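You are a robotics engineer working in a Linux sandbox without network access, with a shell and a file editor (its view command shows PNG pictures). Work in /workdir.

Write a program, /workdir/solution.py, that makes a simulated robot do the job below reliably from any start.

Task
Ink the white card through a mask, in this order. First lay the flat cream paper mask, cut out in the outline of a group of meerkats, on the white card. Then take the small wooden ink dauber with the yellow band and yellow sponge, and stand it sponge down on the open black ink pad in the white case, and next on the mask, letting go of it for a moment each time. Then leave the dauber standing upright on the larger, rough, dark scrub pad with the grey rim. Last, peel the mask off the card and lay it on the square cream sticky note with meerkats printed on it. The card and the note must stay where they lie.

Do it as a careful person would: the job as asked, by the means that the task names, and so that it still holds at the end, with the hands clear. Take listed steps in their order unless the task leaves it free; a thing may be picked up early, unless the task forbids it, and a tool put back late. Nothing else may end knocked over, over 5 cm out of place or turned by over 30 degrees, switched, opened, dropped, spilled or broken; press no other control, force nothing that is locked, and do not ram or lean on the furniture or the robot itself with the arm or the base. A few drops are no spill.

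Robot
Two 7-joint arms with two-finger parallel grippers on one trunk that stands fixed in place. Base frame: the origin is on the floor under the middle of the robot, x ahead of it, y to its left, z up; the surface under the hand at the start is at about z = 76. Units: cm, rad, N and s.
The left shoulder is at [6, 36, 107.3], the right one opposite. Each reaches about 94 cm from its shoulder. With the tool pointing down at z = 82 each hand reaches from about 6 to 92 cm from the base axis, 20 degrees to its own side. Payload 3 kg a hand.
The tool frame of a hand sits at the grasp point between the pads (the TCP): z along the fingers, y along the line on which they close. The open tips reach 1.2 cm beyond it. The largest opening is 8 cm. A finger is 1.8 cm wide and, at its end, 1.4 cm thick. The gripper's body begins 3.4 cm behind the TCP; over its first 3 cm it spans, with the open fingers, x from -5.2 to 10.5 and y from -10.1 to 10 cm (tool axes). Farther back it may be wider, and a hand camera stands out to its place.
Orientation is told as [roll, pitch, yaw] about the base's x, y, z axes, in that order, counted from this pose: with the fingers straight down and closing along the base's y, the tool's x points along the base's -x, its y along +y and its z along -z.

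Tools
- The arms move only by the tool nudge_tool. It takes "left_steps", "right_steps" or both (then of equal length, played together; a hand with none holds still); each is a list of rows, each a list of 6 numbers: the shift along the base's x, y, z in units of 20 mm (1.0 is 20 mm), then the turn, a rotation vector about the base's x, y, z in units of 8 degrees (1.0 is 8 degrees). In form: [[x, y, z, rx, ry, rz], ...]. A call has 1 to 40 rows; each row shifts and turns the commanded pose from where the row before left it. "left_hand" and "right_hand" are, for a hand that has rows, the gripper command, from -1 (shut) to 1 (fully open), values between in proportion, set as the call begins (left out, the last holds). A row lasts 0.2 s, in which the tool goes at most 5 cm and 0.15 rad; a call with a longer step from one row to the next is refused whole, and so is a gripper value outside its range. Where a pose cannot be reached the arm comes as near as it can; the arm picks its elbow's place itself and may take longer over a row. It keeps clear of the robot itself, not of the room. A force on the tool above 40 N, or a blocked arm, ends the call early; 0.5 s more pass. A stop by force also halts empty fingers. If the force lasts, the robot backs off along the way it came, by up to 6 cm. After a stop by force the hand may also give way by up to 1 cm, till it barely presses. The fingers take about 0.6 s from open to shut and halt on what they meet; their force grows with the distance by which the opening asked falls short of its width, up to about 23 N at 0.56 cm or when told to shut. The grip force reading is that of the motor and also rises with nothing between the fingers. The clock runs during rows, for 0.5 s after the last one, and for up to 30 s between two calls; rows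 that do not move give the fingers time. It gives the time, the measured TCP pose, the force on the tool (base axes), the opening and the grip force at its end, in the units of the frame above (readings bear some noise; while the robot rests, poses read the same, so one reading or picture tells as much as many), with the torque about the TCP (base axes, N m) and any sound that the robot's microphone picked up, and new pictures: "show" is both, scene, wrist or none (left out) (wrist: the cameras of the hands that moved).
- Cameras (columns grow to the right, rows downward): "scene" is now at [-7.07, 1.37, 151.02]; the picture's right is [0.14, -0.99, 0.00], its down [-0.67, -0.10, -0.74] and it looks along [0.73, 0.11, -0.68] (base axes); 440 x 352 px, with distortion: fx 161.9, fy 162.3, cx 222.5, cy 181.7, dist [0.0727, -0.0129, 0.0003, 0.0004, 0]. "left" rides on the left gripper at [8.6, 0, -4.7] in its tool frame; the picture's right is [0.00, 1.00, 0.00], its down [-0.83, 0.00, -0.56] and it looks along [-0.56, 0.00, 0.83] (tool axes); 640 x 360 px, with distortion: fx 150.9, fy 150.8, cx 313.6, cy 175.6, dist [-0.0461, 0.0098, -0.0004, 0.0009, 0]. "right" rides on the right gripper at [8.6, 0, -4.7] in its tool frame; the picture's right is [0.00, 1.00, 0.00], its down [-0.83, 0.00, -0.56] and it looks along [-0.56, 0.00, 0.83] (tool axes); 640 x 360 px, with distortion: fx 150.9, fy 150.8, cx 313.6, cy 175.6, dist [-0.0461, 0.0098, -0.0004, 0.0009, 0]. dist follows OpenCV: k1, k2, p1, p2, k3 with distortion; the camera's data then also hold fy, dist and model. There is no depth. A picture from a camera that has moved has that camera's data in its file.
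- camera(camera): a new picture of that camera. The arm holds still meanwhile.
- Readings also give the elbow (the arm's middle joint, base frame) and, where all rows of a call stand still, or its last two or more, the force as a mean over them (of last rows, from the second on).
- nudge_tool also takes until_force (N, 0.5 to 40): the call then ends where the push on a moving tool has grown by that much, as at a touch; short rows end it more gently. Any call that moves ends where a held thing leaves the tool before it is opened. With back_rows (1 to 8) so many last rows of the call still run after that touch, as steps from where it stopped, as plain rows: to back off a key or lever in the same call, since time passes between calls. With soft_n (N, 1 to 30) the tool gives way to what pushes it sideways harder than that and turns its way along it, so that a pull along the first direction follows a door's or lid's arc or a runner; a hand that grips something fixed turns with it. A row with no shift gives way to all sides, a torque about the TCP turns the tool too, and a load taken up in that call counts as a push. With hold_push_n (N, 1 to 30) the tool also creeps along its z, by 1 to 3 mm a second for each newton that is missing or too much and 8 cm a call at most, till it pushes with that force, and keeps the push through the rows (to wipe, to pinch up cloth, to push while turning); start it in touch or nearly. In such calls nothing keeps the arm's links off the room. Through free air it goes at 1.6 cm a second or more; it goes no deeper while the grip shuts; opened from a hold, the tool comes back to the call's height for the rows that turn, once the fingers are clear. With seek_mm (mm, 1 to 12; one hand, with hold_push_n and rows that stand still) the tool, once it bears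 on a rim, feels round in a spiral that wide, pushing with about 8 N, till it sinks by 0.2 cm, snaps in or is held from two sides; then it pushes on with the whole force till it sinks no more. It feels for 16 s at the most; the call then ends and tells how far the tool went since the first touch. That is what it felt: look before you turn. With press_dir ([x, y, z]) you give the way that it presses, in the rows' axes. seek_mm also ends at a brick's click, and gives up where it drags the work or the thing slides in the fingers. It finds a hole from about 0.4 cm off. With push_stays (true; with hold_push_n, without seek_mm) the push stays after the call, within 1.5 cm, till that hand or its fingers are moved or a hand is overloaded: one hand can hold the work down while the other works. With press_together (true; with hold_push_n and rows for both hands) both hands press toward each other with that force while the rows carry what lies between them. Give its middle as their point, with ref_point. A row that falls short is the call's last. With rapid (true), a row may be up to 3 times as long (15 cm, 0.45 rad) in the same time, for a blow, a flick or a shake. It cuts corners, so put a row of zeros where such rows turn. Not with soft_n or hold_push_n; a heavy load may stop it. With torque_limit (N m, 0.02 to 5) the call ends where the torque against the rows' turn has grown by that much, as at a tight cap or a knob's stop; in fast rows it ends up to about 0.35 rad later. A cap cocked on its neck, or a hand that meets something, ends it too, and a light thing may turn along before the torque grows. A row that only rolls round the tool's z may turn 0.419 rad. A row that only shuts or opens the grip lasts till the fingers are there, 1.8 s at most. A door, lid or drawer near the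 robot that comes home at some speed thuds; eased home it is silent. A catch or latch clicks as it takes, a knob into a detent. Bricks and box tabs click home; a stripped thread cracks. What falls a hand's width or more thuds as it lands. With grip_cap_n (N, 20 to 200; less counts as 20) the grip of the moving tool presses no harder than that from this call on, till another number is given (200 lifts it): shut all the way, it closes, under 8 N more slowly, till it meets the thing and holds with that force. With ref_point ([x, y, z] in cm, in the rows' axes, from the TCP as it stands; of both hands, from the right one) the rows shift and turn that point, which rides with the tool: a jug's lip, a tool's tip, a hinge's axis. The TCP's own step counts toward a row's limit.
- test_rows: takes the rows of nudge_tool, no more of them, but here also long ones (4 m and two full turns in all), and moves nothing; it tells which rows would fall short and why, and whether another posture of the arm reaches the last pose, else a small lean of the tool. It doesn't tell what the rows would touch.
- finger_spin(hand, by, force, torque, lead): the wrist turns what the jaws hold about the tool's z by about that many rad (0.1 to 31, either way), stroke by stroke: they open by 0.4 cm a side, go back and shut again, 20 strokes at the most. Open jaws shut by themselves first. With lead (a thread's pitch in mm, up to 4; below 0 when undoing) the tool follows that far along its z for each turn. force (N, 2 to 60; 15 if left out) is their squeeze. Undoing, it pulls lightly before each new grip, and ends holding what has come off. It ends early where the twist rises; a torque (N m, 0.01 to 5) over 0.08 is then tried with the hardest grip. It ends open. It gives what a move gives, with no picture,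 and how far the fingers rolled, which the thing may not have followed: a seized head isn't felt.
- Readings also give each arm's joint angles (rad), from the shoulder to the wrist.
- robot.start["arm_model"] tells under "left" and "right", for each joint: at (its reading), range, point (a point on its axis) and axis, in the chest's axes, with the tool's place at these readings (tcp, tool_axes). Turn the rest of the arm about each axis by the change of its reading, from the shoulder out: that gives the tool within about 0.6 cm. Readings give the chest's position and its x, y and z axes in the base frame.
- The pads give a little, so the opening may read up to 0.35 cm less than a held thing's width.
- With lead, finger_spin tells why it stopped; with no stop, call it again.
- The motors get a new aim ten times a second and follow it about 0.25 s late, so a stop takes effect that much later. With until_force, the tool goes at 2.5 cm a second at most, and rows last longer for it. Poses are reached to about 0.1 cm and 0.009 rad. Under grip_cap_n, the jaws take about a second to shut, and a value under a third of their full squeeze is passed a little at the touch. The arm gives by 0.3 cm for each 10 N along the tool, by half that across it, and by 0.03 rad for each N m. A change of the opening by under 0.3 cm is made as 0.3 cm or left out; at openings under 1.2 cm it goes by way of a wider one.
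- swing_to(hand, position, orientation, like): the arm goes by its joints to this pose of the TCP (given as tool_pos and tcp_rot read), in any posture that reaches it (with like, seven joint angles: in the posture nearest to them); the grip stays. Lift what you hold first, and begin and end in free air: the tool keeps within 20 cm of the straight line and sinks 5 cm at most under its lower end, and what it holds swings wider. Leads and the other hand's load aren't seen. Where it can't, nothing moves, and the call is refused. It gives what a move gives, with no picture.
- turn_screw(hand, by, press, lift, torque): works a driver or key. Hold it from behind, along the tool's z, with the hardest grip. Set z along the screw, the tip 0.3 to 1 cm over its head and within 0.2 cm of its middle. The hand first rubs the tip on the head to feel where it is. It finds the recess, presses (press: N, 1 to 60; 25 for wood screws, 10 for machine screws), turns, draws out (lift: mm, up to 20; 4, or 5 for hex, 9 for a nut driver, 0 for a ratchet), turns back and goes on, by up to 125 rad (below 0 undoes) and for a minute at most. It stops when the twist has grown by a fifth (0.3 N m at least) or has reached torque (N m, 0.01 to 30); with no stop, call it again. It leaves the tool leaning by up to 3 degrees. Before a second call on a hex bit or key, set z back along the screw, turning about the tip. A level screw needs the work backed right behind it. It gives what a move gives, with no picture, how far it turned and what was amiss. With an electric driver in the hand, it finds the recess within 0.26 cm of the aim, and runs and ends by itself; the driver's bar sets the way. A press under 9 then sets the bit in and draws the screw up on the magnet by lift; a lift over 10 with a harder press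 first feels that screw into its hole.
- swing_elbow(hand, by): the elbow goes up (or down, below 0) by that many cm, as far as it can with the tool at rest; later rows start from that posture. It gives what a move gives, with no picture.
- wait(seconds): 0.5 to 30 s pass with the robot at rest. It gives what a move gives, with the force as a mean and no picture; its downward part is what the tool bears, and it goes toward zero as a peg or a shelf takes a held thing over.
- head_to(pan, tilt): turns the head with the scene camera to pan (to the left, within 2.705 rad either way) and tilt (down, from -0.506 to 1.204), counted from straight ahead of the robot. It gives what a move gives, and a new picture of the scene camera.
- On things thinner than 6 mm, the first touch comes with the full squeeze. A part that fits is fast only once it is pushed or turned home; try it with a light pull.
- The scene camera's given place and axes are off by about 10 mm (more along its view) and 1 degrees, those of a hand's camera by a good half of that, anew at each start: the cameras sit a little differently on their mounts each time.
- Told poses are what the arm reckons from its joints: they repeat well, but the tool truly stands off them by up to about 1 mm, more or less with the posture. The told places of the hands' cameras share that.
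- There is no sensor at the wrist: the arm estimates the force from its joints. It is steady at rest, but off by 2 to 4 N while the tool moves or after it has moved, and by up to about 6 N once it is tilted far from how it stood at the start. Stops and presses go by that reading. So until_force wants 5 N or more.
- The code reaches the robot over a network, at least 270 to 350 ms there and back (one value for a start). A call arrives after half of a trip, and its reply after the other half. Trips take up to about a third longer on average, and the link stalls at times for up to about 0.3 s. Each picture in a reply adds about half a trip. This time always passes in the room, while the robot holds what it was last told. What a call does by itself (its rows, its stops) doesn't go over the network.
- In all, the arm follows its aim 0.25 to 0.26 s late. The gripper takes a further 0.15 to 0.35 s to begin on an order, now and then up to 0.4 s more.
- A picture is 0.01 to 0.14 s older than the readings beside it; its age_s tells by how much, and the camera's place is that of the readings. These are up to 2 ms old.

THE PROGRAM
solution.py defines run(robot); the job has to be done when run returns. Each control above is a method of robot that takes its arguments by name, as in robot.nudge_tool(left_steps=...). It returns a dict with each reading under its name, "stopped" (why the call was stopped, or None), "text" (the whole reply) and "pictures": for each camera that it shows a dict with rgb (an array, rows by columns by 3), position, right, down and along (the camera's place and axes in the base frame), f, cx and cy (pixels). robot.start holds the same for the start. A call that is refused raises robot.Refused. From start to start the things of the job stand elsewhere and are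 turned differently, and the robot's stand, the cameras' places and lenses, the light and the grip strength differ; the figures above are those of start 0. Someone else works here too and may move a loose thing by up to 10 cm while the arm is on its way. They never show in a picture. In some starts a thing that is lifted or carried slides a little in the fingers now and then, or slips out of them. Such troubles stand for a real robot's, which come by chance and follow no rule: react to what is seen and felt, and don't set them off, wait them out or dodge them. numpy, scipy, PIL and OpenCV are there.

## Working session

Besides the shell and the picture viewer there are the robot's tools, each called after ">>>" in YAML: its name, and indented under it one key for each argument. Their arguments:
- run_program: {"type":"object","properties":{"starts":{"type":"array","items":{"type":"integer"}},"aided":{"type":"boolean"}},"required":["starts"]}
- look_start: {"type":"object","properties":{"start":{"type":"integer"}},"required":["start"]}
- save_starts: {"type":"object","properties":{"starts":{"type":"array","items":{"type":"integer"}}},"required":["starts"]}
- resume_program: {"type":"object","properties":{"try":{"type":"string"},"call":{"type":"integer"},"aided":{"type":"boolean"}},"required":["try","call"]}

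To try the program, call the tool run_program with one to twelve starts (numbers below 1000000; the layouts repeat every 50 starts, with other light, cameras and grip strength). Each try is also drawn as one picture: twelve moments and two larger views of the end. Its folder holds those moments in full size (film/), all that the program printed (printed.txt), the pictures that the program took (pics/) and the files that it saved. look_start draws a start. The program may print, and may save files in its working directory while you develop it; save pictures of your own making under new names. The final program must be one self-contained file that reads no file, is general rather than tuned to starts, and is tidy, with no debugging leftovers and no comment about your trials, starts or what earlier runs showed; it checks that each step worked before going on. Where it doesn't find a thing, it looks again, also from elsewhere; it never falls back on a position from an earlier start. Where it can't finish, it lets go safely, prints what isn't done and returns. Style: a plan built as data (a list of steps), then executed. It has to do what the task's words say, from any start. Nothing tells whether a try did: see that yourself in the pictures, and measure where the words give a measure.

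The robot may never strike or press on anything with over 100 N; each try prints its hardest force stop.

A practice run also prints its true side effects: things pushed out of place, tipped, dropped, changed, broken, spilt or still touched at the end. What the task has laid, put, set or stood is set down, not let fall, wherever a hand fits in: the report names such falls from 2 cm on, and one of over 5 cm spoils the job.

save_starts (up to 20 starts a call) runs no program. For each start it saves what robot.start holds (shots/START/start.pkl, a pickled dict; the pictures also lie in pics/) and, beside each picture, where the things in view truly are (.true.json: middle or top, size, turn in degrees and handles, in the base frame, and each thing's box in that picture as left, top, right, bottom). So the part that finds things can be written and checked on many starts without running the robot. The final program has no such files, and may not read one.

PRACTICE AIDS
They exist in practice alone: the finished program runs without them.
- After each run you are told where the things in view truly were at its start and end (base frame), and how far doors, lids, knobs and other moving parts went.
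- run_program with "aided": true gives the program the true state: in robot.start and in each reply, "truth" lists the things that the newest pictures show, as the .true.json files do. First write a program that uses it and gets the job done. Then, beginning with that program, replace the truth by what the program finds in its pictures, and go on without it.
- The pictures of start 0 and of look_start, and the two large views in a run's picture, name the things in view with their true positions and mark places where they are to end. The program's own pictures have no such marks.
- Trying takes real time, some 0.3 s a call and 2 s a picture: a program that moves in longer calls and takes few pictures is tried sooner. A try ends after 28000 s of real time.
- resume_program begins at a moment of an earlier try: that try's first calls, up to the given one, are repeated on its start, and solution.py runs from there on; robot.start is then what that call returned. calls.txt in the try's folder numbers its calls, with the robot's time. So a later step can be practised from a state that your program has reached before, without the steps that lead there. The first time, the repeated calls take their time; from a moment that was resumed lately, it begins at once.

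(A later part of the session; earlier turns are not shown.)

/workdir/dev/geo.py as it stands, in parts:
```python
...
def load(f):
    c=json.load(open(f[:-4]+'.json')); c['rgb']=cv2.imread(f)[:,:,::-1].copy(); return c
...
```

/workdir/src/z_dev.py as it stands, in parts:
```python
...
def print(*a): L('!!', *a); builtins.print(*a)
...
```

```bash
cd /workdir/src; cat b_vision.py; cat z_dev.py; cd ..; cat dev/sm.sh dev/lg.sh dev/from.sh; cat dev/rr.py; ls
```

```text
# ---------------------------------------------------------------- seeing

class View:
    """A hand camera's picture together with the geometry that it was taken in."""

    def __init__(self, picture, tcp, tool, opening, mount):
        self.picture, self.tcp, self.tool, self.opening = picture, tcp, tool, opening
        red, green, blue = np.moveaxis(picture["rgb"].astype(np.float32) + 6.0, -1, 0)
        self.layers = {"light": np.log((red + green + blue) / 3), "blue": np.log(blue / red),
                       "yellow": np.log(np.minimum(red, green) / blue)}
        self.set_mount(mount)

    def set_mount(self, mount):
        """Put the camera at a place in the tool frame, with a roll about its line of sight."""
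        if mount is None:
            mount = np.append((self.picture["position"] - self.tcp) @ self.tool, 0.0)
        told = np.array([self.picture[axis] for axis in ("right", "down", "along")], float)
        self.mount, self.eye = mount, self.tcp + self.tool @ mount[:3]
        self.axes = turn(mount[3]) @ told

    def project(self, points):
        lens = self.picture
        ray = (np.asarray(points, float) - self.eye) @ self.axes.T
        depth = np.maximum(ray[..., 2], 1e-3)
        x, y = ray[..., 0] / depth, ray[..., 1] / depth
        k1, k2, p1, p2, k3 = lens["dist"]
        r2 = np.minimum(x * x + y * y, 9.0)
        radial = 1 + r2 * (k1 + r2 * (k2 + r2 * k3))
        u = lens["f"] * (x * radial + 2 * p1 * x * y + p2 * (r2 + 2 * x * x)) + lens["cx"]
        v = lens["fy"] * (y * radial + p1 * (r2 + 2 * y * y) + 2 * p2 * x * y) + lens["cy"]
        return np.stack([u, v], -1)

    def unproject(self, pixel, z):
        """The point at height z that shows at this pixel."""
        lens = self.picture
        matrix = np.array([[lens["f"], 0, lens["cx"]], [0, lens["fy"], lens["cy"]], [0, 0, 1]])
        flat = cv2.undistortPoints(np.array([[pixel]], float), matrix, np.asarray(lens["dist"]))
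        ray = np.append(flat.ravel(), 1.0) @ self.axes
        return self.eye + ray * (z - self.eye[2]) / min(ray[2], -1e-3)

    def pad_marks(self):
        """For each finger pad, the column of its inner side and the row of its tip."""
        half = self.opening / 2
        return np.array([(self.project(self.tcp + self.tool @ [-0.9, side * half, 0.6])[0],
                          self.project(self.tcp + self.tool @ [0.9, side * (half + 0.5), 0.92])[1])
                         for side in (-1, 1)])

    def clear(self, pixels):
        """Which pixels lie in the picture and are not hidden by the hand."""
        (left, tip), (right, _) = self.pad_marks()
        u, v = pixels[..., 0], pixels[..., 1]
        outside = np.maximum(left - u, u - right)
        lowest = np.where(outside < -4, tip + 45, tip - 4 + np.clip(outside - 35, 0, 45))
        return (u > 1) & (u < self.picture["rgb"].shape[1] - 2) & (v > 1) & (v < lowest)

    def sample(self, layer, points):
        """A layer's values at these points, and whether each of them is in sight."""
        pixels = self.project(points)
        values = ndimage.map_coordinates(self.layers[layer], [pixels[..., 1], pixels[..., 0]],
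                                         order=1, mode="nearest")
        return values, self.clear(pixels)


def lattice(half_x, half_y, step):
    return np.meshgrid(*(step * np.arange(-round(half / step), round(half / step) + 1)
                         for half in (half_x, half_y)), indexing="ij")


def edge_along(profile, start, way):
    """Where a brightness profile, followed out of a dark area near `start`, is half way up."""
    near = np.arange(start - 4, start + 5)
    steepest = near[np.argmax(way * np.gradient(profile)[near])]
    span = steepest + way * np.arange(-3, 4)
    rising = np.maximum.accumulate(profile[span])
    return float(np.interp((rising[0] + rising[-1]) / 2, rising, span))


def find_mount(view):
    """The camera's mount as the black finger pads show it, or None if they are not distinct."""
    grey = np.exp(view.layers["light"])
    dark = cv2.GaussianBlur(grey, (0, 0), 0.8) < 0.47 * np.percentile(grey[195:275, 230:400], 60)
    labels, count = ndimage.label(ndimage.binary_opening(dark, np.ones((7, 7))))
    blobs = [np.nonzero(labels == k) for k in range(1, count + 1)]
    marks = []
    for side, (column, row) in zip((-1, 1), view.pad_marks()):
        near = [(v, u) for v, u in blobs if 250 < len(u) < 1400
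                and math.hypot(u.mean() - column - 9 * side, v.mean() - row - 18) < 36]
        if len(near) != 1:
            return None
        v, u = near[0]
        inner = u.max() if side < 0 else u.min()
        tip = edge_along(grey[:, inner + side * np.arange(5, 13)].mean(1), v.min(), -1)
        marks.append((edge_along(grey[round(tip) + np.arange(10, 18)].mean(0), inner, -side), tip))

    def misfit(mount):
        view.set_mount(mount)
        return np.append(view.pad_marks() - marks, 15 * mount[3])

    return optimize.least_squares(misfit, view.mount).x


def find_patch(view, patch, around, radius):
    """The best place for a rectangle whose four sides all show the patch's contrast."""
    step, blur = 0.2, 0.25
    half = np.array(patch.size) / 2
    x, y = lattice(*[radius + np.hypot(*half) + 1] * 2, step)
    sides = np.round(half / step).astype(int)

    def best_at(heading):
        frame = Place(np.array([*around[:2], patch.z]), heading)
        values, seen = view.sample(patch.layer, frame.point(x, y))
        seen = ndimage.minimum_filter(seen, 5)
        slopes = [ndimage.gaussian_filter(values, blur / step, order) * 3 * blur / step
                  / patch.contrast for order in ((1, 0), (0, 1))]
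        weight = seen * np.exp(-(ndimage.maximum_filter(np.hypot(*slopes), 5) / 5) ** 2)
        support = []
        for axis, slope in enumerate(slopes):
            line = ndimage.uniform_filter1d(np.tanh(slope) * weight, 2 * sides[1 - axis], 1 - axis)
            support += [np.roll(line, sides[axis], axis), -np.roll(line, -sides[axis], axis)]
        score = (np.min(support, 0) + np.mean(support, 0)) / 2 * (np.hypot(x, y) <= radius)
        k = np.unravel_index(np.argmax(score), score.shape)
        return Place(frame.point(x[k], y[k]), heading, float(score[k]))

    period = math.pi / 2 if half[0] == half[1] else math.pi
    found = max(map(best_at, np.arange(-period / 2, period / 2, period / 30)), key=score_of)
    return max(map(best_at, found.heading + np.radians(np.arange(-3, 4))), key=score_of)


def score_of(place):
    return place.score


def mask_stencil(x, y, blur):
    """The mask's softened silhouette at points of its own frame, and the points near it."""
    step, half = 0.04, 150
    shape = np.zeros((2 * half + 1,) * 2, np.uint8)
    cv2.fillPoly(shape, [np.round(MASK_OUTLINE[:, ::-1] / step + half).astype(np.int32)], 1)
    depth = (ndimage.distance_transform_edt(shape) - ndimage.distance_transform_edt(1 - shape))
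    depth = ndimage.map_coordinates(depth * step, [x / step + half, y / step + half],
                                    order=1, mode="nearest")
    return 0.5 + 0.5 * np.tanh(depth / blur), depth > -0.9


def find_mask(view, z, contrast, around, radius):
    """The mask lying flat at height z, where it is bluer than its ground by about `contrast`."""
    step = 0.2
    frame = Place(np.array([*around[:2], z]))
    x, y = lattice(radius + 5, radius + 5, step)
    values, seen = view.sample("blue", frame.point(x, y))
    values, seen = (values / contrast).astype(np.float32), seen.astype(np.float32)
    headings = np.radians(np.arange(-180, 180, 12))
    tx, ty = lattice(5, 5, step)
    cos, sin = np.cos(headings)[:, None, None], np.sin(headings)[:, None, None]
    best = Place(frame.at, 0.0, -1.0)
    for heading, shape, near in zip(headings, *mask_stencil(cos * tx + sin * ty,
                                                            cos * ty - sin * tx, 0.25)):
        mean = (near / near.sum()).astype(np.float32)
        pattern = (mean * (shape - shape[near].mean()) / shape[near].std()).astype(np.float32)
        spread = cv2.filter2D(values ** 2, -1, mean) - cv2.filter2D(values, -1, mean) ** 2
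        score = cv2.filter2D(values, -1, pattern) / np.sqrt(np.maximum(spread, 0) + 0.02)
        score *= (cv2.filter2D(seen, -1, mean) > 0.8) & (np.hypot(x, y) <= radius)
        k = np.unravel_index(np.argmax(score), score.shape)
        if score[k] > best.score:
            best = Place(frame.point(x[k], y[k]), heading, float(score[k]))
    return fit_mask(view, contrast, best) if best.score > 0.5 else best


def fit_mask(view, contrast, guess):
    """Refine the mask's place on its outline, leaving out the head, which may be turned up."""
    x, y = lattice(4.0, 4.4, 0.08)
    shape, near = mask_stencil(x, y, 0.15)
    near &= (x < 1.8) & view.sample("blue", guess.point(x, y))[1]
    if near.sum() < 2000:
        return Place(guess.at, guess.heading, 0.0)
    x, y = x[near], y[near]
    terms = np.column_stack([shape[near], np.ones_like(x), x, y])
    solver = np.linalg.pinv(terms)

    def explain(change):
        place = Place(guess.point(change[0], change[1]), guess.heading + change[2] / 3)
        values = view.sample("blue", place.point(x, y))[0] / contrast
        weights = solver @ values
        signal = max(weights[0], 0.0) * terms[:, 0].std()
        place.score = signal / math.sqrt(signal ** 2 + np.var(values - terms @ weights) + 0.005)
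        return place

    simplex = np.vstack([np.zeros(3), 0.2 * np.eye(3)])
    fit = optimize.minimize(lambda change: -explain(change).score, simplex[0], method="Nelder-Mead",
                            options={"initial_simplex": simplex, "xatol": 0.004, "fatol": 1e-4})
    return explain(fit.x)


def head_reach(view, contrast, mask):
    """How far the head reaches along the mask's x: less than HEAD_TIP if it is turned up."""
    along = np.arange(0.8, 3.6, 0.02)
    x, y = np.meshgrid(along, HEAD_Y + np.linspace(-0.2, 0.2, 9), indexing="ij")
    profile = view.sample("blue", mask.point(x, y))[0].mean(1) / contrast
    level = (np.median(profile[along < 1.6]) + np.median(profile[along > 3.1])) / 2
    return float(along[0] + 0.02 * np.count_nonzero(profile > level))


def shading(view, place):
    """How dark print and ink make the paper round a place."""
    values = view.sample("light", place.point(*lattice(1.2, 2.4, 0.1)))[0]
    return ndimage.gaussian_filter(np.percentile(values, 80) - values, 3)


def draw_dauber(view, foot, axis):
    """How yellow the dauber would show: a picture cut-out and its upper left pixel."""
    heights = np.arange(0.0, 5.01, 0.1)
    radii, shades = (np.interp(heights, DAUBER_PROFILE[:, 0], DAUBER_PROFILE[:, k]) for k in (1, 2))
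    angles = np.linspace(0, 2 * math.pi, 20, endpoint=False)
    ring = np.column_stack([np.cos(angles), np.sin(angles)]) @ np.linalg.svd([axis])[2][1:]
    discs = view.project(foot + heights[:, None, None] * axis + radii[:, None, None] * ring)
    margin = 2 + 0.3 * np.ptp(discs[0], axis=0).max()
    corner = np.floor(discs.min((0, 1)) - margin).astype(int)
    size = np.minimum(np.ceil(discs.max((0, 1)) + margin).astype(int) - corner, 200)
    canvas = np.zeros(3 * size[::-1], np.float32)
    for k in np.argsort(heights * np.dot(view.eye - foot, axis)):
        outline = np.round((discs[k] - corner) * 3 + 1).astype(np.int32)
        cv2.fillConvexPoly(canvas, outline, float(shades[k]))
    small = cv2.resize(canvas, tuple(int(n) for n in size), interpolation=cv2.INTER_AREA)
    return cv2.GaussianBlur(small, (0, 0), 1.0), corner


def match_dauber(view, yellow, place):
    """Slide the drawn dauber over the picture near a place; gives the place where it fits best."""
    axis = turn(place.heading)[:, 0] if place.fallen else UP
    start = place.point(-DAUBER_MIDDLE, 0, DAUBER_RADIUS) if place.fallen else place.at
    foot, border, score = start, 220, 0.0
    padded = cv2.copyMakeBorder(yellow, *[border] * 4, cv2.BORDER_CONSTANT, value=0)
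    for reach in (12, 3):
        band = view.project(foot + DAUBER_BAND * axis)
        if not view.clear(band):
            return replace(place, score=0.0)
        drawn, corner = draw_dauber(view, foot, axis)
        left, top = np.maximum(corner + border - reach, 0)
        window = padded[top:top + drawn.shape[0] + 2 * reach, left:left + drawn.shape[1] + 2 * reach]
        gain = cv2.matchTemplate(window, drawn, cv2.TM_CCOEFF) / (drawn.var() * drawn.size + 1e-6)
        scores = cv2.matchTemplate(window, drawn, cv2.TM_CCOEFF_NORMED) * np.clip(gain / 0.5, 0, 1)
        scores = cv2.resize(scores, None, fx=5, fy=5, interpolation=cv2.INTER_CUBIC)
        _, score, _, peak = cv2.minMaxLoc(scores)
        band = band + (np.array(peak) - 2) / 5 - reach
        foot = view.unproject(band, foot[2] + DAUBER_BAND * axis[2]) - DAUBER_BAND * axis
    return replace(place, at=place.at + foot - start, score=float(score))


def yellow_spots(view, wood):
    """How much yellower than the table's wood each pixel is, up to 1, and where that peaks."""
    yellow = np.clip(view.layers["yellow"] - wood - 0.03, 0, None).astype(np.float32) / 0.3
    lit = np.clip((np.exp(view.layers["light"]) - 25) / 20, 0, 1)
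    smooth = cv2.GaussianBlur(yellow * lit, (0, 0), 1.2)
    rows, columns = np.nonzero((smooth == ndimage.maximum_filter(smooth, 9)) & (smooth > 0.5))
    spots = np.column_stack([columns, rows]).astype(float)
    return np.minimum(yellow, 1) * lit, spots[view.clear(spots)]


def find_dauber(view, wood, ground, around, radius):
    """The dauber, standing or fallen; `ground` gives the height of what lies under a point."""
    yellow, spots = yellow_spots(view, wood)

    def under(spot, height):
        for z in (INK_PAD.z, SCRUB_PAD.z, PAPER, TABLE):
            point = view.unproject(spot, z + height) - height * UP
            if ground(point) >= z:
                break
        return point

    guesses = []
    for spot in spots:
        guesses.append(Place(under(spot, DAUBER_BAND)))
        band = under(spot, DAUBER_RADIUS)
        guesses += [Place(band - (DAUBER_BAND - DAUBER_MIDDLE) * turn(heading)[:, 0], heading,
                          fallen=True) for heading in np.radians(np.arange(0, 360, 20))]
    best = max((match_dauber(view, yellow, guess) for guess in guesses
                if np.linalg.norm(guess.at[:2] - around[:2]) < radius),
               key=score_of, default=Place(around, score=0.0))
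    if best.fallen:
        headings = best.heading + np.radians(np.arange(-12, 13, 3) + [[0], [180]]).ravel()
        best = max((match_dauber(view, yellow, replace(best, heading=heading))
                    for heading in headings), key=score_of)
    return best


# ---- development wrapper
import pickle, builtins, time
_log = open('log.txt', 'w'); _truth = {}; _rec = []; _n = [0]
def L(*a): _log.write(' '.join(str(x) for x in a) + '\n'); _log.flush()
def print(*a): L('!!', *a); builtins.print(*a)
def f2(v, d=2): return '[' + ','.join('%.*f' % (d, x) for x in np.ravel(v)) + ']'
_NM = {'mask': 'flat meerkat mask', 'white card': 'white stamped card', 'sticky note': 'stamped sticky note', 'dauber': 'yellow ink dauber', 'ink pad': 'black ink pad', 'scrub pad': 'stamp scrub pad'}
def TT(name):
    t = _truth.get(_NM[name])
    if not t: return ''
    if 'own_corners' in t: return 'T' + f2(t['centre'], 1) + f2(t['own_corners'], 1) + str(t['top_z'])
    return 'T' + f2(t['centre'], 1) + ' tilt ' + str(t.get('tilt'))
class _Robot:
    def __init__(s, r): s.r = r; s.start = r.start; s.Refused = r.Refused; s.note(r.start)
    def note(s, x):
        t = x.get('truth')
        if t:
            for y in (t.get('things', t) if isinstance(t, dict) else t): _truth[y['name']] = y
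    def __getattr__(s, name):
        def call(**kw):
            x = getattr(s.r, name)(**kw); _n[0] += 1; s.note(x)
            if name == 'nudge_tool':
                h = 'left' if 'left_steps' in kw else 'right'
                L('  .%d t%.0f %s%d' % (_n[0], x['clock'], h[0], len(kw[h + '_steps'])), f2(x[h + '_tool_pos']), f2(x[h + '_tcp_rot'], 3), 'F' + f2(x[h + '_contact_force'], 0), 'w%.2f g%.0f' % (x[h + '_gripper_width'], x[h + '_gripper_force']), 'q' + f2(x[h + '_joint angles'], 1), 'e' + f2(x[h + '_elbow'], 0), ('STOP ' + x['stopped']) if x['stopped'] else '', ('SOUND ' + str(x['sound'])) if x.get('sound') else '')
            return x
        return call
def _wrap(cls, name, say):
    f = getattr(cls, name)
    def g(s, *a, **k):
        r = f(s, *a, **k); say(s, a, r); return r
    setattr(cls, name, g)
def _look(s, a, v):
    _rec.append(dict(n=_n[0], cam=s.side, pic=v.picture, tcp=v.tcp, tool=v.tool, w=v.opening, mount=s.mount, wood=s.wood, truth={k: _truth.get(n) for k, n in _NM.items()}))
_wrap(Hand, 'look', _look)
def _P(p): return 'none' if p is None else '%s %.1f s%.2f%s' % (f2(p.at), math.degrees(p.heading), p.score, ' FALLEN' if p.fallen else '')
_wrap(Job, 'spot', lambda s, a, r: L('#%d spot' % _n[0], a[0], _P(r), TT(a[0])[:18] if a[0] != 'dauber' else TT(a[0])))
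_wrap(Job, 'hover', lambda s, a, r: L('#%d hover' % _n[0], _P(r[0]), 'reach %.2f' % r[1], TT('mask')))
_wrap(Job, 'calibrate', lambda s, a, r: L('#%d calib' % _n[0], f2(s.hand.mount), 'wood %.2f' % s.hand.wood))
_wrap(Job, 'take_mask', lambda s, a, r: L('#%d took' % _n[0], f2(s.hand.at), 'w%.2f' % s.hand.opening, TT('mask')))
_wrap(Job, 'raise_tab', lambda s, a, r: L('#%d tab' % _n[0], a[1], r))
_wrap(Job, 'straddle', lambda s, a, r: L('#%d straddle' % _n[0], r, '%.2f' % (s.hand.at[2] - a[0][2])))
_wrap(Job, 'take_dauber', lambda s, a, r: L('#%d gripped' % _n[0], 'w%.2f' % s.hand.opening))
_carry = carry_out
def carry_out(job, step):
    L('== %d' % _n[0], step.text); r = _carry(job, step); L('   ', TT('mask'), TT('white card')[:43], TT('dauber'), 'blot %.2f' % getattr(job, 'blot', -1)); return r
_run = run
def run(robot):
    try: _run(_Robot(robot))
    finally: pickle.dump(_rec, open('rec.pkl', 'wb'))
#!/bin/bash
# sm.sh RUN : short summary of every start of a run
cd /workdir
for d in runs/$1_*; do echo "## $d $(grep -c '^  \.' $d/log.txt) calls; none-looks $(grep -c 'spot.* none' $d/log.txt); tabs $(grep -c '^#.* tab ' $d/log.txt); $(grep -o 'blot.*' $d/log.txt | tail -1)"; grep -E '^!!' $d/log.txt | cut -c1-${2:-150}; grep -E 'STOP|SOUND' $d/log.txt | grep -v 'force on the tool.*changed' | grep -v 'left the tool'| cut -c1-210; done
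#!/bin/bash
# lg.sh nruns [width]
cd /workdir
for d in $(ls -d runs/* | sort | tail -${1:-1}); do echo "#### $d"; grep -v '^  \.' $d/log.txt | cut -c1-${2:-200}; grep -E 'STOP|SOUND' $d/log.txt | grep -v 'force on the tool.*changed' | cut -c1-230; done
#!/bin/bash
# from.sh k : build a dev program that begins at plan step k
cd /workdir/src; printf "\nPLAN = PLAN[$1:]\n$2\n" > /tmp/from.py; ./mk.sh z_dev.py /tmp/from.py
import sys; sys.path.insert(0,'/workdir/dev')
from data import *
import glob
def RR(run): return pickle.load(open(glob.glob(f'/workdir/runs/{run}*/rec.pkl')[0],'rb'))
if __name__=='__main__':
    run=sys.argv[1]; ns=[int(x) for x in sys.argv[2].split(',')]; sc=float(sys.argv[3]) if len(sys.argv)>3 else 1
    crop=[int(x) for x in sys.argv[4].split(',')] if len(sys.argv)>4 else [0,0,640,360]
    R={r['n']:r for r in RR(run)}
    mont([R[n]['pic']['rgb'][crop[1]:crop[3],crop[0]:crop[2]] for n in ns],min(len(ns),max(1,int(1300/((crop[2]-crop[0])*sc)))),sc=sc,labels=ns)
dev
layouts.txt
pics
runs
shots
solution.py
src
src_v1
src_v2
start0
tl.py
```

```bash
cd /workdir; ls runs | tail -12; cut -c1-190 runs/042_start17/log.txt | head -120
```

```text
041_start3
041_start32
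042_start14
042_start17
042_start2
042_start33
043_start17
043_start2
044_start17
045_start2
046_start2
047_start2
== 0 make room round the mask
  .1 t2 l6 [41.99,37.97,100.04] [-0.002,-0.002,0.000] F[2,0,-0] w7.99 g0  
  .2 t5 r10 [32.04,-12.07,87.96] [0.000,0.000,0.000] F[-1,-1,-0] w7.99 g0  
  .3 t7 r4 [32.04,-12.07,87.96] [0.000,0.000,0.000] F[-1,-1,0] w7.99 g0  
  .4 t8 r1 [32.03,-12.07,87.96] [0.000,0.000,0.000] F[-0,-1,-0] w7.99 g0  
  .5 t10 r4 [32.04,-12.07,87.96] [0.000,0.000,0.000] F[-0,-1,0] w5.99 g0  
  .6 t11 r1 [32.04,-12.07,87.96] [0.000,0.000,0.000] F[-1,-1,0] w5.99 g0  
  .7 t13 r4 [32.03,-12.07,87.96] [0.000,0.000,0.000] F[-0,-1,0] w4.00 g0  
  .8 t14 r1 [32.04,-12.07,87.96] [0.000,0.000,0.000] F[-0,-1,0] w4.00 g0  
#8 calib [9.51,-0.22,-5.88,-0.00] wood 0.14
  .9 t17 r9 [62.09,-16.07,100.00] [0.000,0.004,0.000] F[-0,1,-1] w4.00 g0  
  .10 t18 r1 [61.97,-16.02,100.04] [0.000,0.000,0.000] F[-1,0,-0] w4.00 g0  
#10 spot mask none T[41.4,5.0,76.0][4
  .11 t24 r7 [38.24,-21.88,100.05] [0.000,0.000,0.000] F[0,1,-1] w4.00 g0  
  .12 t26 r1 [38.15,-21.91,100.02] [0.000,0.000,0.000] F[0,1,-0] w4.00 g0  
#12 spot mask [41.40,5.25,76.00] -0.0 s0.94 T[41.4,5.0,76.0][4
  .13 t33 r13 [41.38,8.24,87.48] [0.000,0.007,1.571] F[-0,1,0] w4.00 g0  
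  .14 t34 r1 [41.38,8.24,87.49] [-0.002,0.003,1.568] F[-0,1,0] w4.00 g0  
#14 spot mask [41.28,5.07,76.00] 0.3 s0.97 T[41.4,5.0,76.0][4
  .15 t38 r13 [62.15,-15.98,100.00] [0.007,-0.005,0.003] F[-1,0,-0] w4.00 g0  
  .16 t39 r1 [62.10,-15.96,99.97] [0.005,-0.005,0.007] F[-1,0,-1] w4.00 g0  
#16 spot dauber none T[29.0,-28.8,78.5] tilt 0
  .17 t42 r7 [38.04,-21.93,99.90] [-0.002,-0.003,-0.004] F[1,-0,0] w4.00 g0  
  .18 t43 r1 [38.03,-22.03,99.94] [-0.002,0.000,-0.003] F[1,-1,0] w4.00 g0  
#18 spot dauber [29.06,-28.66,76.00] 0.0 s0.97 T[29.0,-28.8,78.5] tilt 0
  .19 t47 r13 [39.34,-25.38,84.49] [0.002,0.000,1.574] F[0,1,0] w4.00 g0  
  .20 t50 r2 [33.65,-27.20,84.58] [-0.002,0.000,1.571] F[1,1,1] w4.00 g0  
  .21 t51 r1 [33.67,-27.16,84.58] [0.002,0.000,1.571] F[0,1,0] w4.00 g0  
#21 spot dauber [28.95,-28.77,76.00] 0.0 s0.98 T[29.0,-28.8,78.5] tilt 0
    T[41.4,5.0,76.0][40.0,8.4,76.0,40.0,1.6,76.0,43.9,3.8,76.0,44.1,4.9,76.0]76.0 T[55.9,10.6,76.3][50.8,16.9,76.3,50.8,4.2,7 T[29.0,-28.8,78.5] tilt 0 blot -1.00
== 21 lay the mask on the card
  .22 t52 r2 [33.69,-27.16,87.18] [0.002,0.000,1.571] F[-1,0,-1] w4.00 g0  
  .23 t55 r2 [39.22,-25.45,87.15] [-0.003,0.002,1.569] F[1,0,-1] w4.00 g0  
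  .24 t57 r8 [62.03,-3.93,90.93] [0.000,0.004,1.571] F[0,0,-0] w4.00 g0  
  .25 t59 r1 [62.13,-3.97,91.04] [0.002,0.004,1.569] F[0,-0,-0] w4.00 g0  
#25 spot white card none T[55.9,10.6,76.3][
  .26 t62 r4 [62.00,-15.94,90.95] [-0.002,-0.006,1.571] F[0,2,-0] w4.00 g0  
  .27 t63 r1 [62.03,-15.96,90.95] [0.000,-0.004,1.569] F[0,2,-0] w4.00 g0  
#27 spot white card none T[55.9,10.6,76.3][
  .28 t67 r7 [61.99,4.94,90.98] [0.000,-0.003,1.576] F[0,1,-1] w4.00 g0  
  .29 t68 r2 [62.00,4.89,91.00] [0.000,-0.004,1.567] F[-0,1,0] w4.00 g0  
  .30 t69 r2 [62.00,4.89,91.00] [0.000,-0.004,1.567] F[-0,1,0] w4.00 g0  
  .31 t70 r2 [61.99,4.89,91.00] [0.000,-0.004,1.567] F[-0,1,0] w4.00 g0  
  .32 t71 r2 [62.00,4.89,91.00] [0.000,-0.004,1.567] F[-0,1,0] w4.00 g0  
  .33 t72 r2 [61.99,4.89,91.00] [0.000,-0.004,1.567] F[-0,1,0] w4.00 g0  
  .34 t73 r1 [61.99,4.89,91.00] [0.000,-0.004,1.567] F[-0,1,0] w4.00 g0  
#34 spot white card [55.79,10.71,76.33] -2.0 s0.54 T[55.9,10.6,76.3][
  .35 t76 r3 [61.87,4.99,90.98] [0.000,-0.004,1.567] F[1,1,0] w4.00 g0  
  .36 t76 r2 [61.78,4.96,90.89] [0.000,-0.004,1.567] F[1,1,0] w4.00 g0  
  .37 t78 r2 [61.80,5.03,90.90] [0.000,-0.004,1.567] F[0,0,0] w4.00 g0  
  .38 t78 r3 [61.79,5.05,90.91] [0.000,-0.004,1.567] F[0,0,0] w4.00 g0  
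  .39 t80 r2 [61.67,5.17,90.80] [0.000,-0.004,1.567] F[-0,1,0] w4.00 g0  
  .40 t81 r2 [61.55,5.21,90.80] [0.000,-0.004,1.567] F[0,0,-0] w4.00 g0  
  .41 t82 r1 [61.56,5.21,90.81] [0.000,-0.004,1.567] F[0,0,-0] w4.00 g0  
#41 spot white card [55.79,10.91,76.33] -1.0 s0.56 T[55.9,10.6,76.3][
  .42 t84 r6 [41.20,8.06,87.48] [-0.009,-0.004,1.574] F[-0,-0,1] w4.00 g0  
  .43 t85 r1 [41.26,8.09,87.49] [-0.005,-0.003,1.574] F[-0,0,1] w4.00 g0  
#43 spot mask [41.29,5.11,76.00] 0.3 s0.97 T[41.4,5.0,76.0][4
  .44 t88 r2 [42.02,4.60,84.20] [0.003,-0.002,1.575] F[0,0,-0] w4.81 g0  
  .45 t90 r3 [42.05,4.67,80.05] [0.003,0.007,1.574] F[-1,0,-1] w4.81 g0  
  .46 t91 r2 [42.10,4.55,79.92] [-0.005,-0.004,1.575] F[-1,-0,-1] w4.81 g0  
  .47 t92 r1 [42.11,4.57,79.93] [-0.005,-0.004,1.575] F[-1,0,-1] w4.81 g0  
#47 hover [41.32,5.11,76.00] 0.2 s0.97 reach 2.84 T[41.4,5.0,76.0][40.0,8.4,76.0,40.0,1.6,76.0,43.9,3.8,76.0,44.1,4.9,76.0]76.0
  .48 t94 r3 [42.03,4.60,77.78] [0.004,-0.002,1.574] F[-1,1,-0] w4.81 g0  
  .49 t96 r14 [42.05,4.57,77.25] [0.004,-0.002,1.574] F[-0,0,1] w4.81 g0 STOP stopped in row 7 (right hand): the force on the tool changed by as much as was asked; the commanded pose now lie
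  .50 t99 r10 [41.08,4.59,77.59] [0.004,-0.002,1.574] F[0,0,-0] w4.81 g0  
  .51 t100 r4 [41.31,4.55,78.62] [0.004,-0.003,1.574] F[0,-0,-1] w4.81 g0  
#51 tab 0.12 77.25
  .52 t101 r2 [42.12,4.69,80.03] [0.003,0.007,1.574] F[-1,-0,-1] w4.81 g0  
  .53 t102 r1 [42.10,4.69,80.01] [0.003,0.007,1.574] F[-0,-0,-1] w4.81 g0  
#53 hover [41.30,5.10,76.00] 0.3 s0.97 reach 2.14 T[41.4,5.0,76.0][40.0,8.4,76.0,40.0,1.6,76.0,43.5,3.7,76.3,43.5,4.8,76.4]76.4
  .54 t104 r3 [43.41,4.59,78.37] [0.003,-0.002,1.575] F[-1,-0,0] w1.40 g0  
  .55 t106 r4 [43.42,4.58,78.39] [0.003,-0.002,1.575] F[-1,-0,0] w1.40 g0  
  .56 t107 r4 [43.32,4.65,77.46] [0.003,-0.002,1.575] F[-0,1,0] w1.40 g0  
  .57 t109 r4 [43.32,4.65,77.47] [0.003,-0.002,1.575] F[0,1,0] w0.81 g0  
  .58 t111 r4 [43.32,4.65,77.47] [0.003,-0.002,1.575] F[0,1,0] w0.41 g0  
  .59 t112 r4 [43.32,4.65,77.47] [0.001,-0.002,1.575] F[0,1,0] w0.08 g24  
  .60 t118 r26 [39.70,4.57,83.71] [0.001,-0.002,1.575] F[0,0,-2] w0.08 g24  
  .61 t120 r1 [39.71,4.57,83.69] [0.001,-0.002,1.575] F[-0,0,-1] w0.08 g24  
#61 took [39.71,4.57,83.69] w0.08 T[38.8,4.9,80.8][37.6,8.3,80.0,37.7,1.5,79.9,39.7,3.7,82.6,39.7,4.8,82.6]82.7
  .62 t121 r2 [39.67,4.56,84.15] [0.003,-0.002,1.575] F[0,0,-2] w0.08 g24  
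  .63 t123 r8 [48.95,9.85,86.32] [0.000,0.000,1.576] F[-1,-0,0] w0.08 g24  
  .64 t124 r3 [49.17,9.83,86.36] [-0.002,0.000,1.567] F[-1,-1,0] w0.08 g24  
  .65 t125 r3 [49.29,9.82,86.34] [-0.002,0.000,1.567] F[-1,-1,-0] w0.08 g24  
  .66 t126 r4 [49.48,9.72,86.36] [-0.002,0.000,1.567] F[-1,-0,1] w0.08 g24  
  .67 t127 r3 [49.63,9.75,86.35] [-0.002,0.000,1.567] F[-1,-0,1] w0.08 g24  
  .68 t128 r3 [49.75,9.78,86.45] [-0.002,0.000,1.559] F[-1,-0,0] w0.08 g24  
  .69 t129 r1 [49.75,9.77,86.45] [-0.002,0.000,1.559] F[-1,-0,1] w0.08 g24  
#69 spot white card [55.79,10.91,76.33] -1.0 s0.67 T[55.9,10.6,76.3][
  .70 t131 r3 [50.47,9.56,86.18] [-0.002,-0.002,1.559] F[-2,1,1] w0.08 g24  
  .71 t132 r2 [51.02,9.42,86.01] [-0.002,0.000,1.550] F[-1,0,0] w0.08 g24  
  .72 t133 r2 [51.50,9.31,85.85] [-0.002,-0.002,1.550] F[-0,0,0] w0.08 g24  
  .73 t134 r2 [51.73,9.21,85.73] [-0.002,-0.002,1.550] F[-0,0,-0] w0.08 g24  
  .74 t135 r2 [52.35,9.06,85.42] [-0.002,-0.012,1.550] F[0,-0,-0] w0.08 g24  
  .75 t136 r2 [52.84,8.97,85.29] [-0.002,-0.009,1.550] F[-1,1,0] w0.08 g24  
!! lay the mask on the card: the right hand does not reach [55.6  9.2 81.6]
  .76 t138 r5 [41.85,4.65,84.23] [-0.009,-0.002,1.574] F[1,2,-1] w0.08 g24  
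  .77 t139 r2 [41.86,4.60,81.24] [0.007,0.002,1.574] F[0,0,-1] w0.08 g24  
  .78 t140 r4 [41.87,4.65,79.81] [0.007,0.002,1.574] F[-0,-1,-0] w0.08 g24  
  .79 t144 r12 [43.31,4.61,77.62] [0.007,0.002,1.574] F[-1,1,0] w0.08 g24  
  .80 t146 r4 [43.31,4.60,77.63] [0.007,0.002,1.574] F[-0,1,0] w0.38 g0  
  .81 t148 r4 [43.31,4.60,77.63] [0.007,0.002,1.574] F[-0,1,0] w0.97 g0  
  .82 t150 r4 [43.31,4.60,77.63] [0.007,0.002,1.574] F[-0,1,0] w2.97 g0  
  .83 t152 r7 [43.29,4.60,87.24] [0.005,0.002,1.574] F[0,0,-1] w2.97 g0  
  .84 t153 r4 [50.04,9.57,87.54] [0.007,0.002,1.576] F[-0,-1,-1] w2.97 g0  
  .85 t154 r2 [50.18,9.54,87.56] [0.005,0.002,1.567] F[-1,0,-1] w2.97 g0  
  .86 t156 r2 [50.18,9.53,87.57] [0.005,0.002,1.567] F[-1,0,-1] w2.97 g0  
  .87 t156 r2 [50.18,9.53,87.57] [0.005,0.002,1.567] F[-1,0,-1] w2.97 g0  
  .88 t158 r2 [50.18,9.53,87.56] [0.005,0.002,1.567] F[-1,0,-1] w2.97 g0  
  .89 t158 r2 [50.18,9.53,87.56] [0.005,0.002,1.567] F[-1,0,-1] w2.97 g0  
  .90 t160 r1 [50.18,9.53,87.57] [0.005,0.002,1.567] F[-1,0,-1] w2.97 g0  
#90 spot white card [55.79,10.71,76.33] -1.0 s0.71 T[55.9,10.6,76.3][
  .91 t162 r3 [41.27,8.11,87.50] [-0.004,0.000,1.571] F[1,1,-1] w2.97 g0  
  .92 t163 r1 [41.29,8.06,87.50] [0.000,0.000,1.573] F[0,2,-1] w2.97 g0  
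#92 spot mask [41.40,5.11,76.00] -2.7 s0.97 T[41.5,5.0,76.1][4
  .93 t165 r2 [42.08,4.62,84.23] [-0.002,-0.002,1.525] F[-1,2,0] w4.75 g0  
  .94 t166 r3 [42.17,4.56,79.94] [0.000,0.000,1.525] F[0,0,-0] w4.75 g0  
  .95 t168 r2 [42.16,4.56,79.98] [-0.002,0.000,1.525] F[0,1,0] w4.75 g0  
  .96 t169 r1 [42.16,4.57,79.98] [-0.002,0.000,1.525] F[0,1,0] w4.75 g0  
#96 hover [41.35,5.17,76.00] -2.5 s0.97 reach 1.92 T[41.5,5.0,76.1][40.2,8.5,76.0,39.9,1.7,76.0,43.3,3.7,76.6,43.3,4.8,76.6]76.7
```

```bash
cd /workdir; for d in 043_start17 044_start17; do echo "## $d"; cat runs/$d/printed.txt | cut -c1-220 | head -30; head -30 runs/$d/log.txt | cut -c1-200; done; cat dev/j.py; python3 - <<'E'
import pickle
s=pickle.load(open('/workdir/shots/0/start.pkl','rb'))
print(s.keys())
import pprint; pprint.pprint(s['arm_model']['right'],width=160)
E
```

```text
## 043_start17
== 0 make room round the mask
  .1 t2 l6 [41.99,37.97,100.04] [-0.002,-0.002,0.000] F[2,0,-0] w7.99 g0 q[0.1,-0.5,-0.1,2.8,-0.1,0.9,-0.0] e[-2,37,139]  
  .2 t5 r10 [32.04,-12.07,87.96] [0.000,0.000,0.000] F[-1,-1,-0] w7.99 g0 q[0.4,-0.2,0.4,2.9,0.2,0.4,0.6] e[6,-32,140]  
  .3 t7 r4 [32.04,-12.07,87.96] [0.000,0.000,0.000] F[-1,-1,0] w7.99 g0 q[0.4,-0.2,0.4,2.9,0.2,0.4,0.6] e[6,-32,140]  
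  .4 t8 r1 [32.03,-12.07,87.96] [0.000,0.000,0.000] F[-1,-1,0] w7.99 g0 q[0.4,-0.2,0.4,2.9,0.2,0.4,0.6] e[6,-32,140]  
  .5 t10 r4 [32.04,-12.07,87.96] [0.000,0.000,0.000] F[-0,-1,0] w5.99 g0 q[0.4,-0.2,0.4,2.9,0.2,0.4,0.6] e[6,-32,140]  
  .6 t11 r1 [32.03,-12.07,87.96] [0.000,0.000,0.000] F[-0,-1,0] w5.99 g0 q[0.4,-0.2,0.4,2.9,0.2,0.4,0.6] e[6,-32,140]  
  .7 t13 r4 [32.04,-12.07,87.96] [0.000,0.000,0.000] F[-0,-1,0] w4.00 g0 q[0.4,-0.2,0.4,2.9,0.2,0.4,0.6] e[6,-32,140]  
  .8 t14 r1 [32.03,-12.07,87.96] [0.000,0.000,0.000] F[-0,-1,0] w4.00 g0 q[0.4,-0.2,0.4,2.9,0.2,0.4,0.6] e[6,-32,140]  
#8 calib [9.51,-0.22,-5.88,-0.00] wood 0.14
  .9 t17 r9 [62.05,-16.04,100.08] [0.000,0.004,0.000] F[-0,0,-1] w4.00 g0 q[0.2,0.2,0.2,2.0,-0.0,1.0,0.4] e[20,-32,136]  
  .10 t18 r1 [62.00,-15.99,100.08] [0.000,0.000,0.000] F[0,0,-0] w4.00 g0 q[0.2,0.2,0.2,2.0,-0.0,0.9,0.4] e[20,-32,137]  
#10 spot mask none T[41.4,5.0,76.0][4
  .11 t24 r7 [38.10,-21.94,99.98] [0.000,0.000,0.000] F[0,0,0] w4.00 g0 q[0.2,-0.5,0.2,2.8,0.1,0.9,0.3] e[-3,-37,139]  
  .12 t26 r1 [38.10,-21.94,99.98] [0.000,0.000,0.000] F[0,0,0] w4.00 g0 q[0.2,-0.5,0.2,2.8,0.1,0.9,0.3] e[-3,-37,139]  
#12 spot mask [41.36,5.28,76.00] 0.1 s0.94 T[41.4,5.0,76.0][4
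  .13 t33 r13 [41.28,8.28,87.44] [0.000,0.000,1.574] F[-0,-0,1] w4.00 g0 q[0.5,0.4,0.4,2.2,-0.2,0.6,-0.5] e[21,-24,134]  
  .14 t34 r1 [41.32,8.22,87.44] [-0.002,-0.002,1.571] F[-0,1,1] w4.00 g0 q[0.5,0.4,0.4,2.2,-0.2,0.6,-0.5] e[21,-24,134]  
#14 spot mask [41.31,5.07,76.00] 0.3 s0.97 T[41.4,5.0,76.0][4
  .15 t38 r13 [61.96,-15.97,100.09] [0.000,0.005,0.000] F[-2,1,0] w4.00 g0 q[0.3,0.2,0.0,2.0,-0.0,1.0,0.3] e[20,-31,136]  
  .16 t39 r1 [61.96,-15.94,100.09] [0.000,0.003,0.003] F[-2,0,0] w4.00 g0 q[0.3,0.2,0.0,2.0,-0.0,1.0,0.3] e[20,-31,136]  
#16 spot dauber none T[29.0,-28.8,78.5] tilt 0
  .17 t43 r7 [38.24,-21.95,100.09] [0.003,0.000,-0.001] F[-0,-0,-1] w4.00 g0 q[0.4,-0.5,0.1,2.8,0.0,0.9,0.4] e[-2,-39,139]  
  .18 t44 r1 [38.10,-21.96,100.07] [0.003,0.000,-0.001] F[-0,-0,-1] w4.00 g0 q[0.4,-0.5,0.1,2.8,0.0,0.9,0.4] e[-2,-39,139]  
#18 spot dauber [29.08,-28.67,76.00] 0.0 s0.97 T[29.0,-28.8,78.5] tilt 0
  .19 t48 r13 [39.46,-25.49,84.44] [0.002,-0.002,1.571] F[-1,1,1] w4.00 g0 q[0.6,-0.0,-0.3,2.9,-0.0,0.3,-1.2] e[13,-34,139]  
  .20 t51 r2 [33.53,-27.29,84.47] [-0.003,-0.002,1.569] F[-0,-1,-0] w4.00 g0 q[1.0,-0.3,-0.9,3.0,-0.7,0.3,-0.8] e[10,-43,139]  
  .21 t52 r1 [33.58,-27.25,84.49] [-0.001,0.000,1.569] F[-0,-0,-0] w4.00 g0 q[1.0,-0.3,-0.9,3.0,-0.7,0.3,-0.8] e[10,-43,139]  
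#21 spot dauber [28.98,-28.77,76.00] 0.0 s0.97 T[29.0,-28.8,78.5] tilt 0
    T[41.4,5.0,76.0][40.0,8.4,76.0,40.0,1.6,76.0,43.9,3.8,76.0,44.1,4.9,76.0]76.0 T[55.9,10.6,76.3][50.8,16.9,76.3,50.8,4.2,7 T[29.0,-28.8,78.5] tilt 0 blot -1.00
## 044_start17
left [42.04, 37.97, 100.02] [0.056, -0.489, -0.113, 2.754, -0.07, 0.874, 0.0] [-1.49, 37.42, 139.11]
right [51.74, 9.23, 85.74] [2.859, -1.581, -1.581, 1.751, -1.585, 1.56, -0.082] [38.61, -36.91, 106.9]
clock: 133.8
left_tool_pos: [42.04, 37.97, 100.02]
left_tcp_rot: [0.0, 0.0, 0.0]
left_contact_force: [1.1, -0.5, 0.7]
left_moment: [0.03, 0.1, 0.04]
left_gripper_width: 7.99
left_gripper_force: 0.1
left_joint angles: [0.056, -0.489, -0.113, 2.754, -0.07, 0.874, 0.0]
left_elbow: [-1.49, 37.42, 139.11]
right_tool_pos: [51.74, 9.23, 85.74]
right_tcp_rot: [-0.002, -0.002, 1.55]
right_contact_force: [-0.2, 0.0, -0.2]
right_moment: [0.01, -0.06, 0.04]
right_gripper_width: 0.08
right_gripper_force: 24.1
right_joint angles: [2.859, -1.581, -1.581, 1.751, -1.585, 1.56, -0.082]
right_elbow: [38.61, -36.

def run(robot):
    def s(t,x): print(t, x['clock'], x['right_tool_pos'], x['right_contact_force'], x['right_gripper_width'], x['right_gripper_force'], (x['stopped'] or '')[:30])
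    Z=[[0]*6]*4
    s('cap',robot.nudge_tool(right_steps=Z,grip_cap_n=20))
    for k in (1,1,-1,-1): s('x',robot.nudge_tool(right_steps=[[k*1.0,k*0.4,k*0.1,0,0,0]]*3))
    s('cap',robot.nudge_tool(right_steps=Z,grip_cap_n=200))
    for k in (1,-1): s('x',robot.nudge_tool(right_steps=[[k*1.0,k*0.4,k*0.1,0,0,0]]*3))
    s('cap',robot.nudge_tool(right_steps=Z,grip_cap_n=20,right_hand=-1))
    for k in (1,-1): s('x',robot.nudge_tool(right_steps=[[k*1.0,k*0.4,k*0.1,0,0,0]]*3))
dict_keys(['stopped', 'text', 'clock', 'left_tool_pos', 'left_tcp_rot', 'left_contact_force', 'left_moment', 'left_gripper_width', 'left_gripper_force', 'left_joint angles', 'left_elbow', 'right_tool_pos', 'right_tcp_rot', 'right_contact_force', 'right_moment', 'right_gripper_width', 'right_gripper_force', 'right_joint angles', 'right_elbow', 'chest position', 'chest axes', 'head pan, tilt', 'pictures', 'arm_model'])
{'at': [0.02269, -0.12776, 0.00873, 2.3897, 0.0014, 0.88017, 0.03176],
 'axis': [[0.0, 0.0, 1.0],
          [-0.0227, 0.9997, 0.0],
          [-0.1273, -0.0029, 0.9919],
          [-0.0313, 0.9995, -0.0011],
          [0.7701, 0.0234, -0.6374],
          [-0.0305, 0.9995, -0.0001],
          [-0.0005, -0.0001, -1.0]],
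 'point': [[6.0, -36.0, 0.0],
           [6.0, -36.0, 0.0],
           [1.98, -36.09, 31.34],
           [10.16, -35.83, 32.39],
           [44.99, -34.76, 14.27],
           [44.99, -34.76, 14.27],
           [53.78, -34.49, 3.57]],
 'range': [[-2.86234, 2.86234], [-1.72788, 1.72788], [-2.86234, 2.86234], [0.10472, 3.03687], [-2.86234, 2.86234], [-0.57596, 3.12414], [-3.64774, 2.07694]],
 'slides': [False, False, False, False, False, False, False],
 'tcp': [53.77, -34.5, -6.43],
 'tool_axes': [[-1.0, 0.0013, 0.0005], [0.0013, 1.0, -0.0001], [-0.0005, -0.0001, -1.0]]}head: cannot open 'runs/044_start17/log.txt' for reading: No such file or directory
```

```bash
cd /workdir; cat > dev/j.py <<'E'
import numpy as np
def run(robot):
    def s(t,x): print(t, x['clock'], x['right_tool_pos'], x['right_tcp_rot'], np.round(x['right_joint angles'],2).tolist(), x['right_elbow'], (x['stopped'] or '')[:130])
    s('start',robot.start)
    for k in range(3):
        try:
            x=robot.swing_elbow(hand='right',by=40); s('elbow',x)
            if k==0: print(x['text'][-400:])
        except robot.Refused as e: print('refused',e)
    for k in (1,-1): s('x',robot.nudge_tool(right_steps=[[k*1.0,k*0.4,k*0.1,0,0,0]]*3))
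E
cp dev/j.py solution.py
```

```text
(no output)
```

>>> resume_program:
  try: "042_start17"
  call: 73
  aided: true

```text
start 17: the program ran to its end; ended at 140 s after 5 calls; force stops 0; side effects: mask is still touched; picture: runs/048_start17/film.png
truly, at the start (base frame, cm): flat meerkat mask middle [41.4, 5.0, 76.0], its own corners [[40.0, 8.4, 76.0], [40.0, 1.6, 76.0], [43.9, 3.8, 76.0], [44.1, 4.9, 76.0]], 100% lying open; white stamped card middle [55.9, 10.6, 76.3], its own corners [[50.8, 16.9, 76.3], [50.8, 4.2, 76.3], [61.0, 4.2, 76.3], [61.0, 16.9, 76.3]], 100% lying open; yellow ink dauber middle [29.0, -28.8, 78.5], turned 145.0 degrees; black ink pad middle [69.3, -11.2, 77.7], turned -84.0 degrees; stamp scrub pad middle [33.2, 36.9, 76.7], turned -49.0 degrees; stamped sticky note middle [53.8, -4.3, 76.5], its own corners [[50.0, -0.5, 76.3], [50.0, -8.1, 76.3], [57.6, -8.0, 76.8], [57.5, -0.4, 76.8]], 100% lying open; lid of the red ink pad middle [64.7, -40.0, 77.7], turned to -0.0 degrees (shut 0.0, open 170.0); red ink pad middle [65.0, -40.0, 76.7], turned -90.0 degrees; meerkat stamp middle [69.1, 14.4, 78.3], turned -87.0 degrees; cream card middle [51.5, -41.0, 76.0], its own corners [[47.5, -36.0, 76.0], [48.1, -46.4, 76.0], [55.5, -46.0, 76.0], [54.9, -35.6, 76.0]], 100% lying open; large acrylic block middle [69.8, 13.9, 77.1], turned -86.0 degrees; grid paper pad middle [61.7, 2.9, 76.1], turned -90.0 degrees; ink pad lid middle [69.3, -11.2, 76.7], turned -84.0 degrees; wooden sun stamp middle [82.5, -37.0, 77.2], turned -86.0 degrees; lid of the blue ink pad middle [64.7, -55.0, 77.7], turned to -0.0 degrees (shut 0.0, open 170.0); blue ink pad middle [65.0, -55.0, 76.7], turned -90.0 degrees
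truly, at the end (base frame, cm): flat meerkat mask middle [45.1, 7.1, 82.2], its own corners [[44.2, 10.6, 81.4], [43.9, 3.8, 81.3], [46.0, 5.8, 84.0], [46.0, 6.9, 84.1]], 91% lying open; white stamped card middle [55.9, 10.6, 76.3], its own corners [[50.8, 16.9, 76.3], [50.8, 4.2, 76.3], [61.0, 4.2, 76.3], [61.0, 16.9, 76.3]], 100% lying open; yellow ink dauber middle [29.0, -28.8, 78.5], turned 145.0 degrees; black ink pad middle [69.3, -11.2, 77.7], turned -84.0 degrees; stamp scrub pad middle [33.2, 36.9, 76.7], turned -49.0 degrees; stamped sticky note middle [53.8, -4.3, 76.5], its own corners [[50.0, -0.5, 76.3], [50.0, -8.1, 76.3], [57.6, -8.0, 76.8], [57.5, -0.4, 76.8]], 100% lying open; grid paper pad middle [61.7, 2.9, 76.1], turned -90.0 degrees; meerkat stamp middle [69.1, 14.4, 78.3], turned -87.0 degrees; large acrylic block middle [69.8, 13.9, 77.1], turned -86.0 degrees; ink pad lid middle [69.3, -11.2, 76.7], turned -84.0 degrees; blue cap middle [71.0, 48.0, 77.6], turned -90.0 degrees; blue ink cube middle [71.0, 48.0, 76.8], turned -90.0 degrees; red cap middle [69.0, 55.0, 77.6], turned -90.0 degrees; disc magnet middle [51.3, 68.6, 77.4], turned -90.0 degrees; red ink cube middle [69.0, 55.0, 76.8], turned -90.0 degrees; disc magnet middle [54.0, 68.6, 77.4], turned -90.0 degrees
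truly, parts that move: lid of the red ink pad turns from 0 (shut) to 170 (open) degrees: -0 at the start, -0 to -0 on the way, -0 at the end; lid of the blue ink pad turns from 0 (shut) to 170 (open) degrees: -0 at the start, -0 to -0 on the way, -0 at the end
start 133.8 [51.74, 9.23, 85.74] [-0.002, -0.002, 1.55] [2.86, -1.58, -1.58, 1.75, -1.58, 1.56, -0.08] [38.61, -36.91, 106.9] 
elbow 134.9 [51.77, 9.23, 85.74] [-0.002, 0.0, 1.55] [2.86, -1.56, -1.6, 1.75, -1.57, 1.54, -0.08] [38.6, -36.89, 107.52] 
1, -0.1]
right_moment: [0.02, -0.1, 0.08]
right_gripper_width: 0.08
right_gripper_force: 23.9
right_joint angles: [2.859, -1.559, -1.599, 1.751, -1.566, 1.541, -0.082]
right_elbow: [38.6, -36.89, 107.52]
right hand out of reach, approached as far as the arm can: row 1
chest position: [0.0, -0.01, 107.29]
chest axes: [[1.0, 0.0, 0.0], [0.0, 1.0, 0.0], [0.0, 0.0, 1.0]]
head pan, tilt: [0.072, 0.937]
elbow 136.1 [51.77, 9.22, 85.74] [-0.002, 0.0, 1.55] [2.86, -1.56, -1.6, 1.75, -1.57, 1.54, -0.08] [38.6, -36.89, 107.52] 
elbow 137.2 [51.77, 9.22, 85.75] [-0.002, 0.0, 1.55] [2.86, -1.56, -1.6, 1.75, -1.57, 1.54, -0.08] [38.6, -36.89, 107.52] 
x 138.2 [51.97, 9.25, 85.74] [-0.002, 0.0, 1.55] [2.86, -1.56, -1.6, 1.74, -1.56, 1.54, -0.09] [38.59, -36.8, 107.49] 
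x 139.6 [45.95, 6.73, 85.14] [-0.005, -0.002, 1.548] [2.75, -1.44, -1.67, 1.98, -1.49, 1.42, 0.04] [38.2, -40.31, 110.7]
```

```bash
cd /workdir; cat > dev/j.py <<'E'
import numpy as np, math
def run(robot):
    def s(t,x): print(t, x['clock'], x['right_tool_pos'], x['right_tcp_rot'], np.round(x['right_joint angles'],2).tolist(), x['right_elbow'], x['right_gripper_width'], (x['stopped'] or '')[:130])
    s('start',robot.start)
    x=robot.nudge_tool(right_steps=[[-1.0,-1.0,1.0,0,0,0]]*5); s('up',x)
    p=x['right_tool_pos']; b=math.atan2(p[1]+36,p[0]-6)
    try:
        x=robot.swing_to(hand='right',position=p,orientation=x['right_tcp_rot'],like=[b,0,0,2.4,0,0.8,b-x['right_tcp_rot'][2]]); s('swing',x)
        print(x['text'][-300:])
    except robot.Refused as e: print('refused',e)
    s('x',robot.nudge_tool(right_steps=[[1.0,1.0,-1,0,0,0]]*6))
    # in to the shoulder and out again
    def go(to):
        nonlocal x
        d=(np.array(to)-x['right_tool_pos']); n=int(np.linalg.norm(d)/4)+2
        x=robot.nudge_tool(right_steps=[[*map(float,d/n/2),0,0,0]]*n); s('go',x)
    x=robot.nudge_tool(right_steps=[[0]*6])
    go([39.3,-25.4,84.5]); go([33.6,-27.2,84.5]); go([39.3,-25.4,90])
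    p=x['right_tool_pos']; b=math.atan2(p[1]+36,p[0]-6)
    x=robot.swing_to(hand='right',position=p,orientation=x['right_tcp_rot'],like=[b,0,0,2.4,0,0.8,b-x['right_tcp_rot'][2]]); s('swing',x)
    go([62,-4,91]);go([62,15,91])
E
cp dev/j.py solution.py
```

```text
(no output)
```

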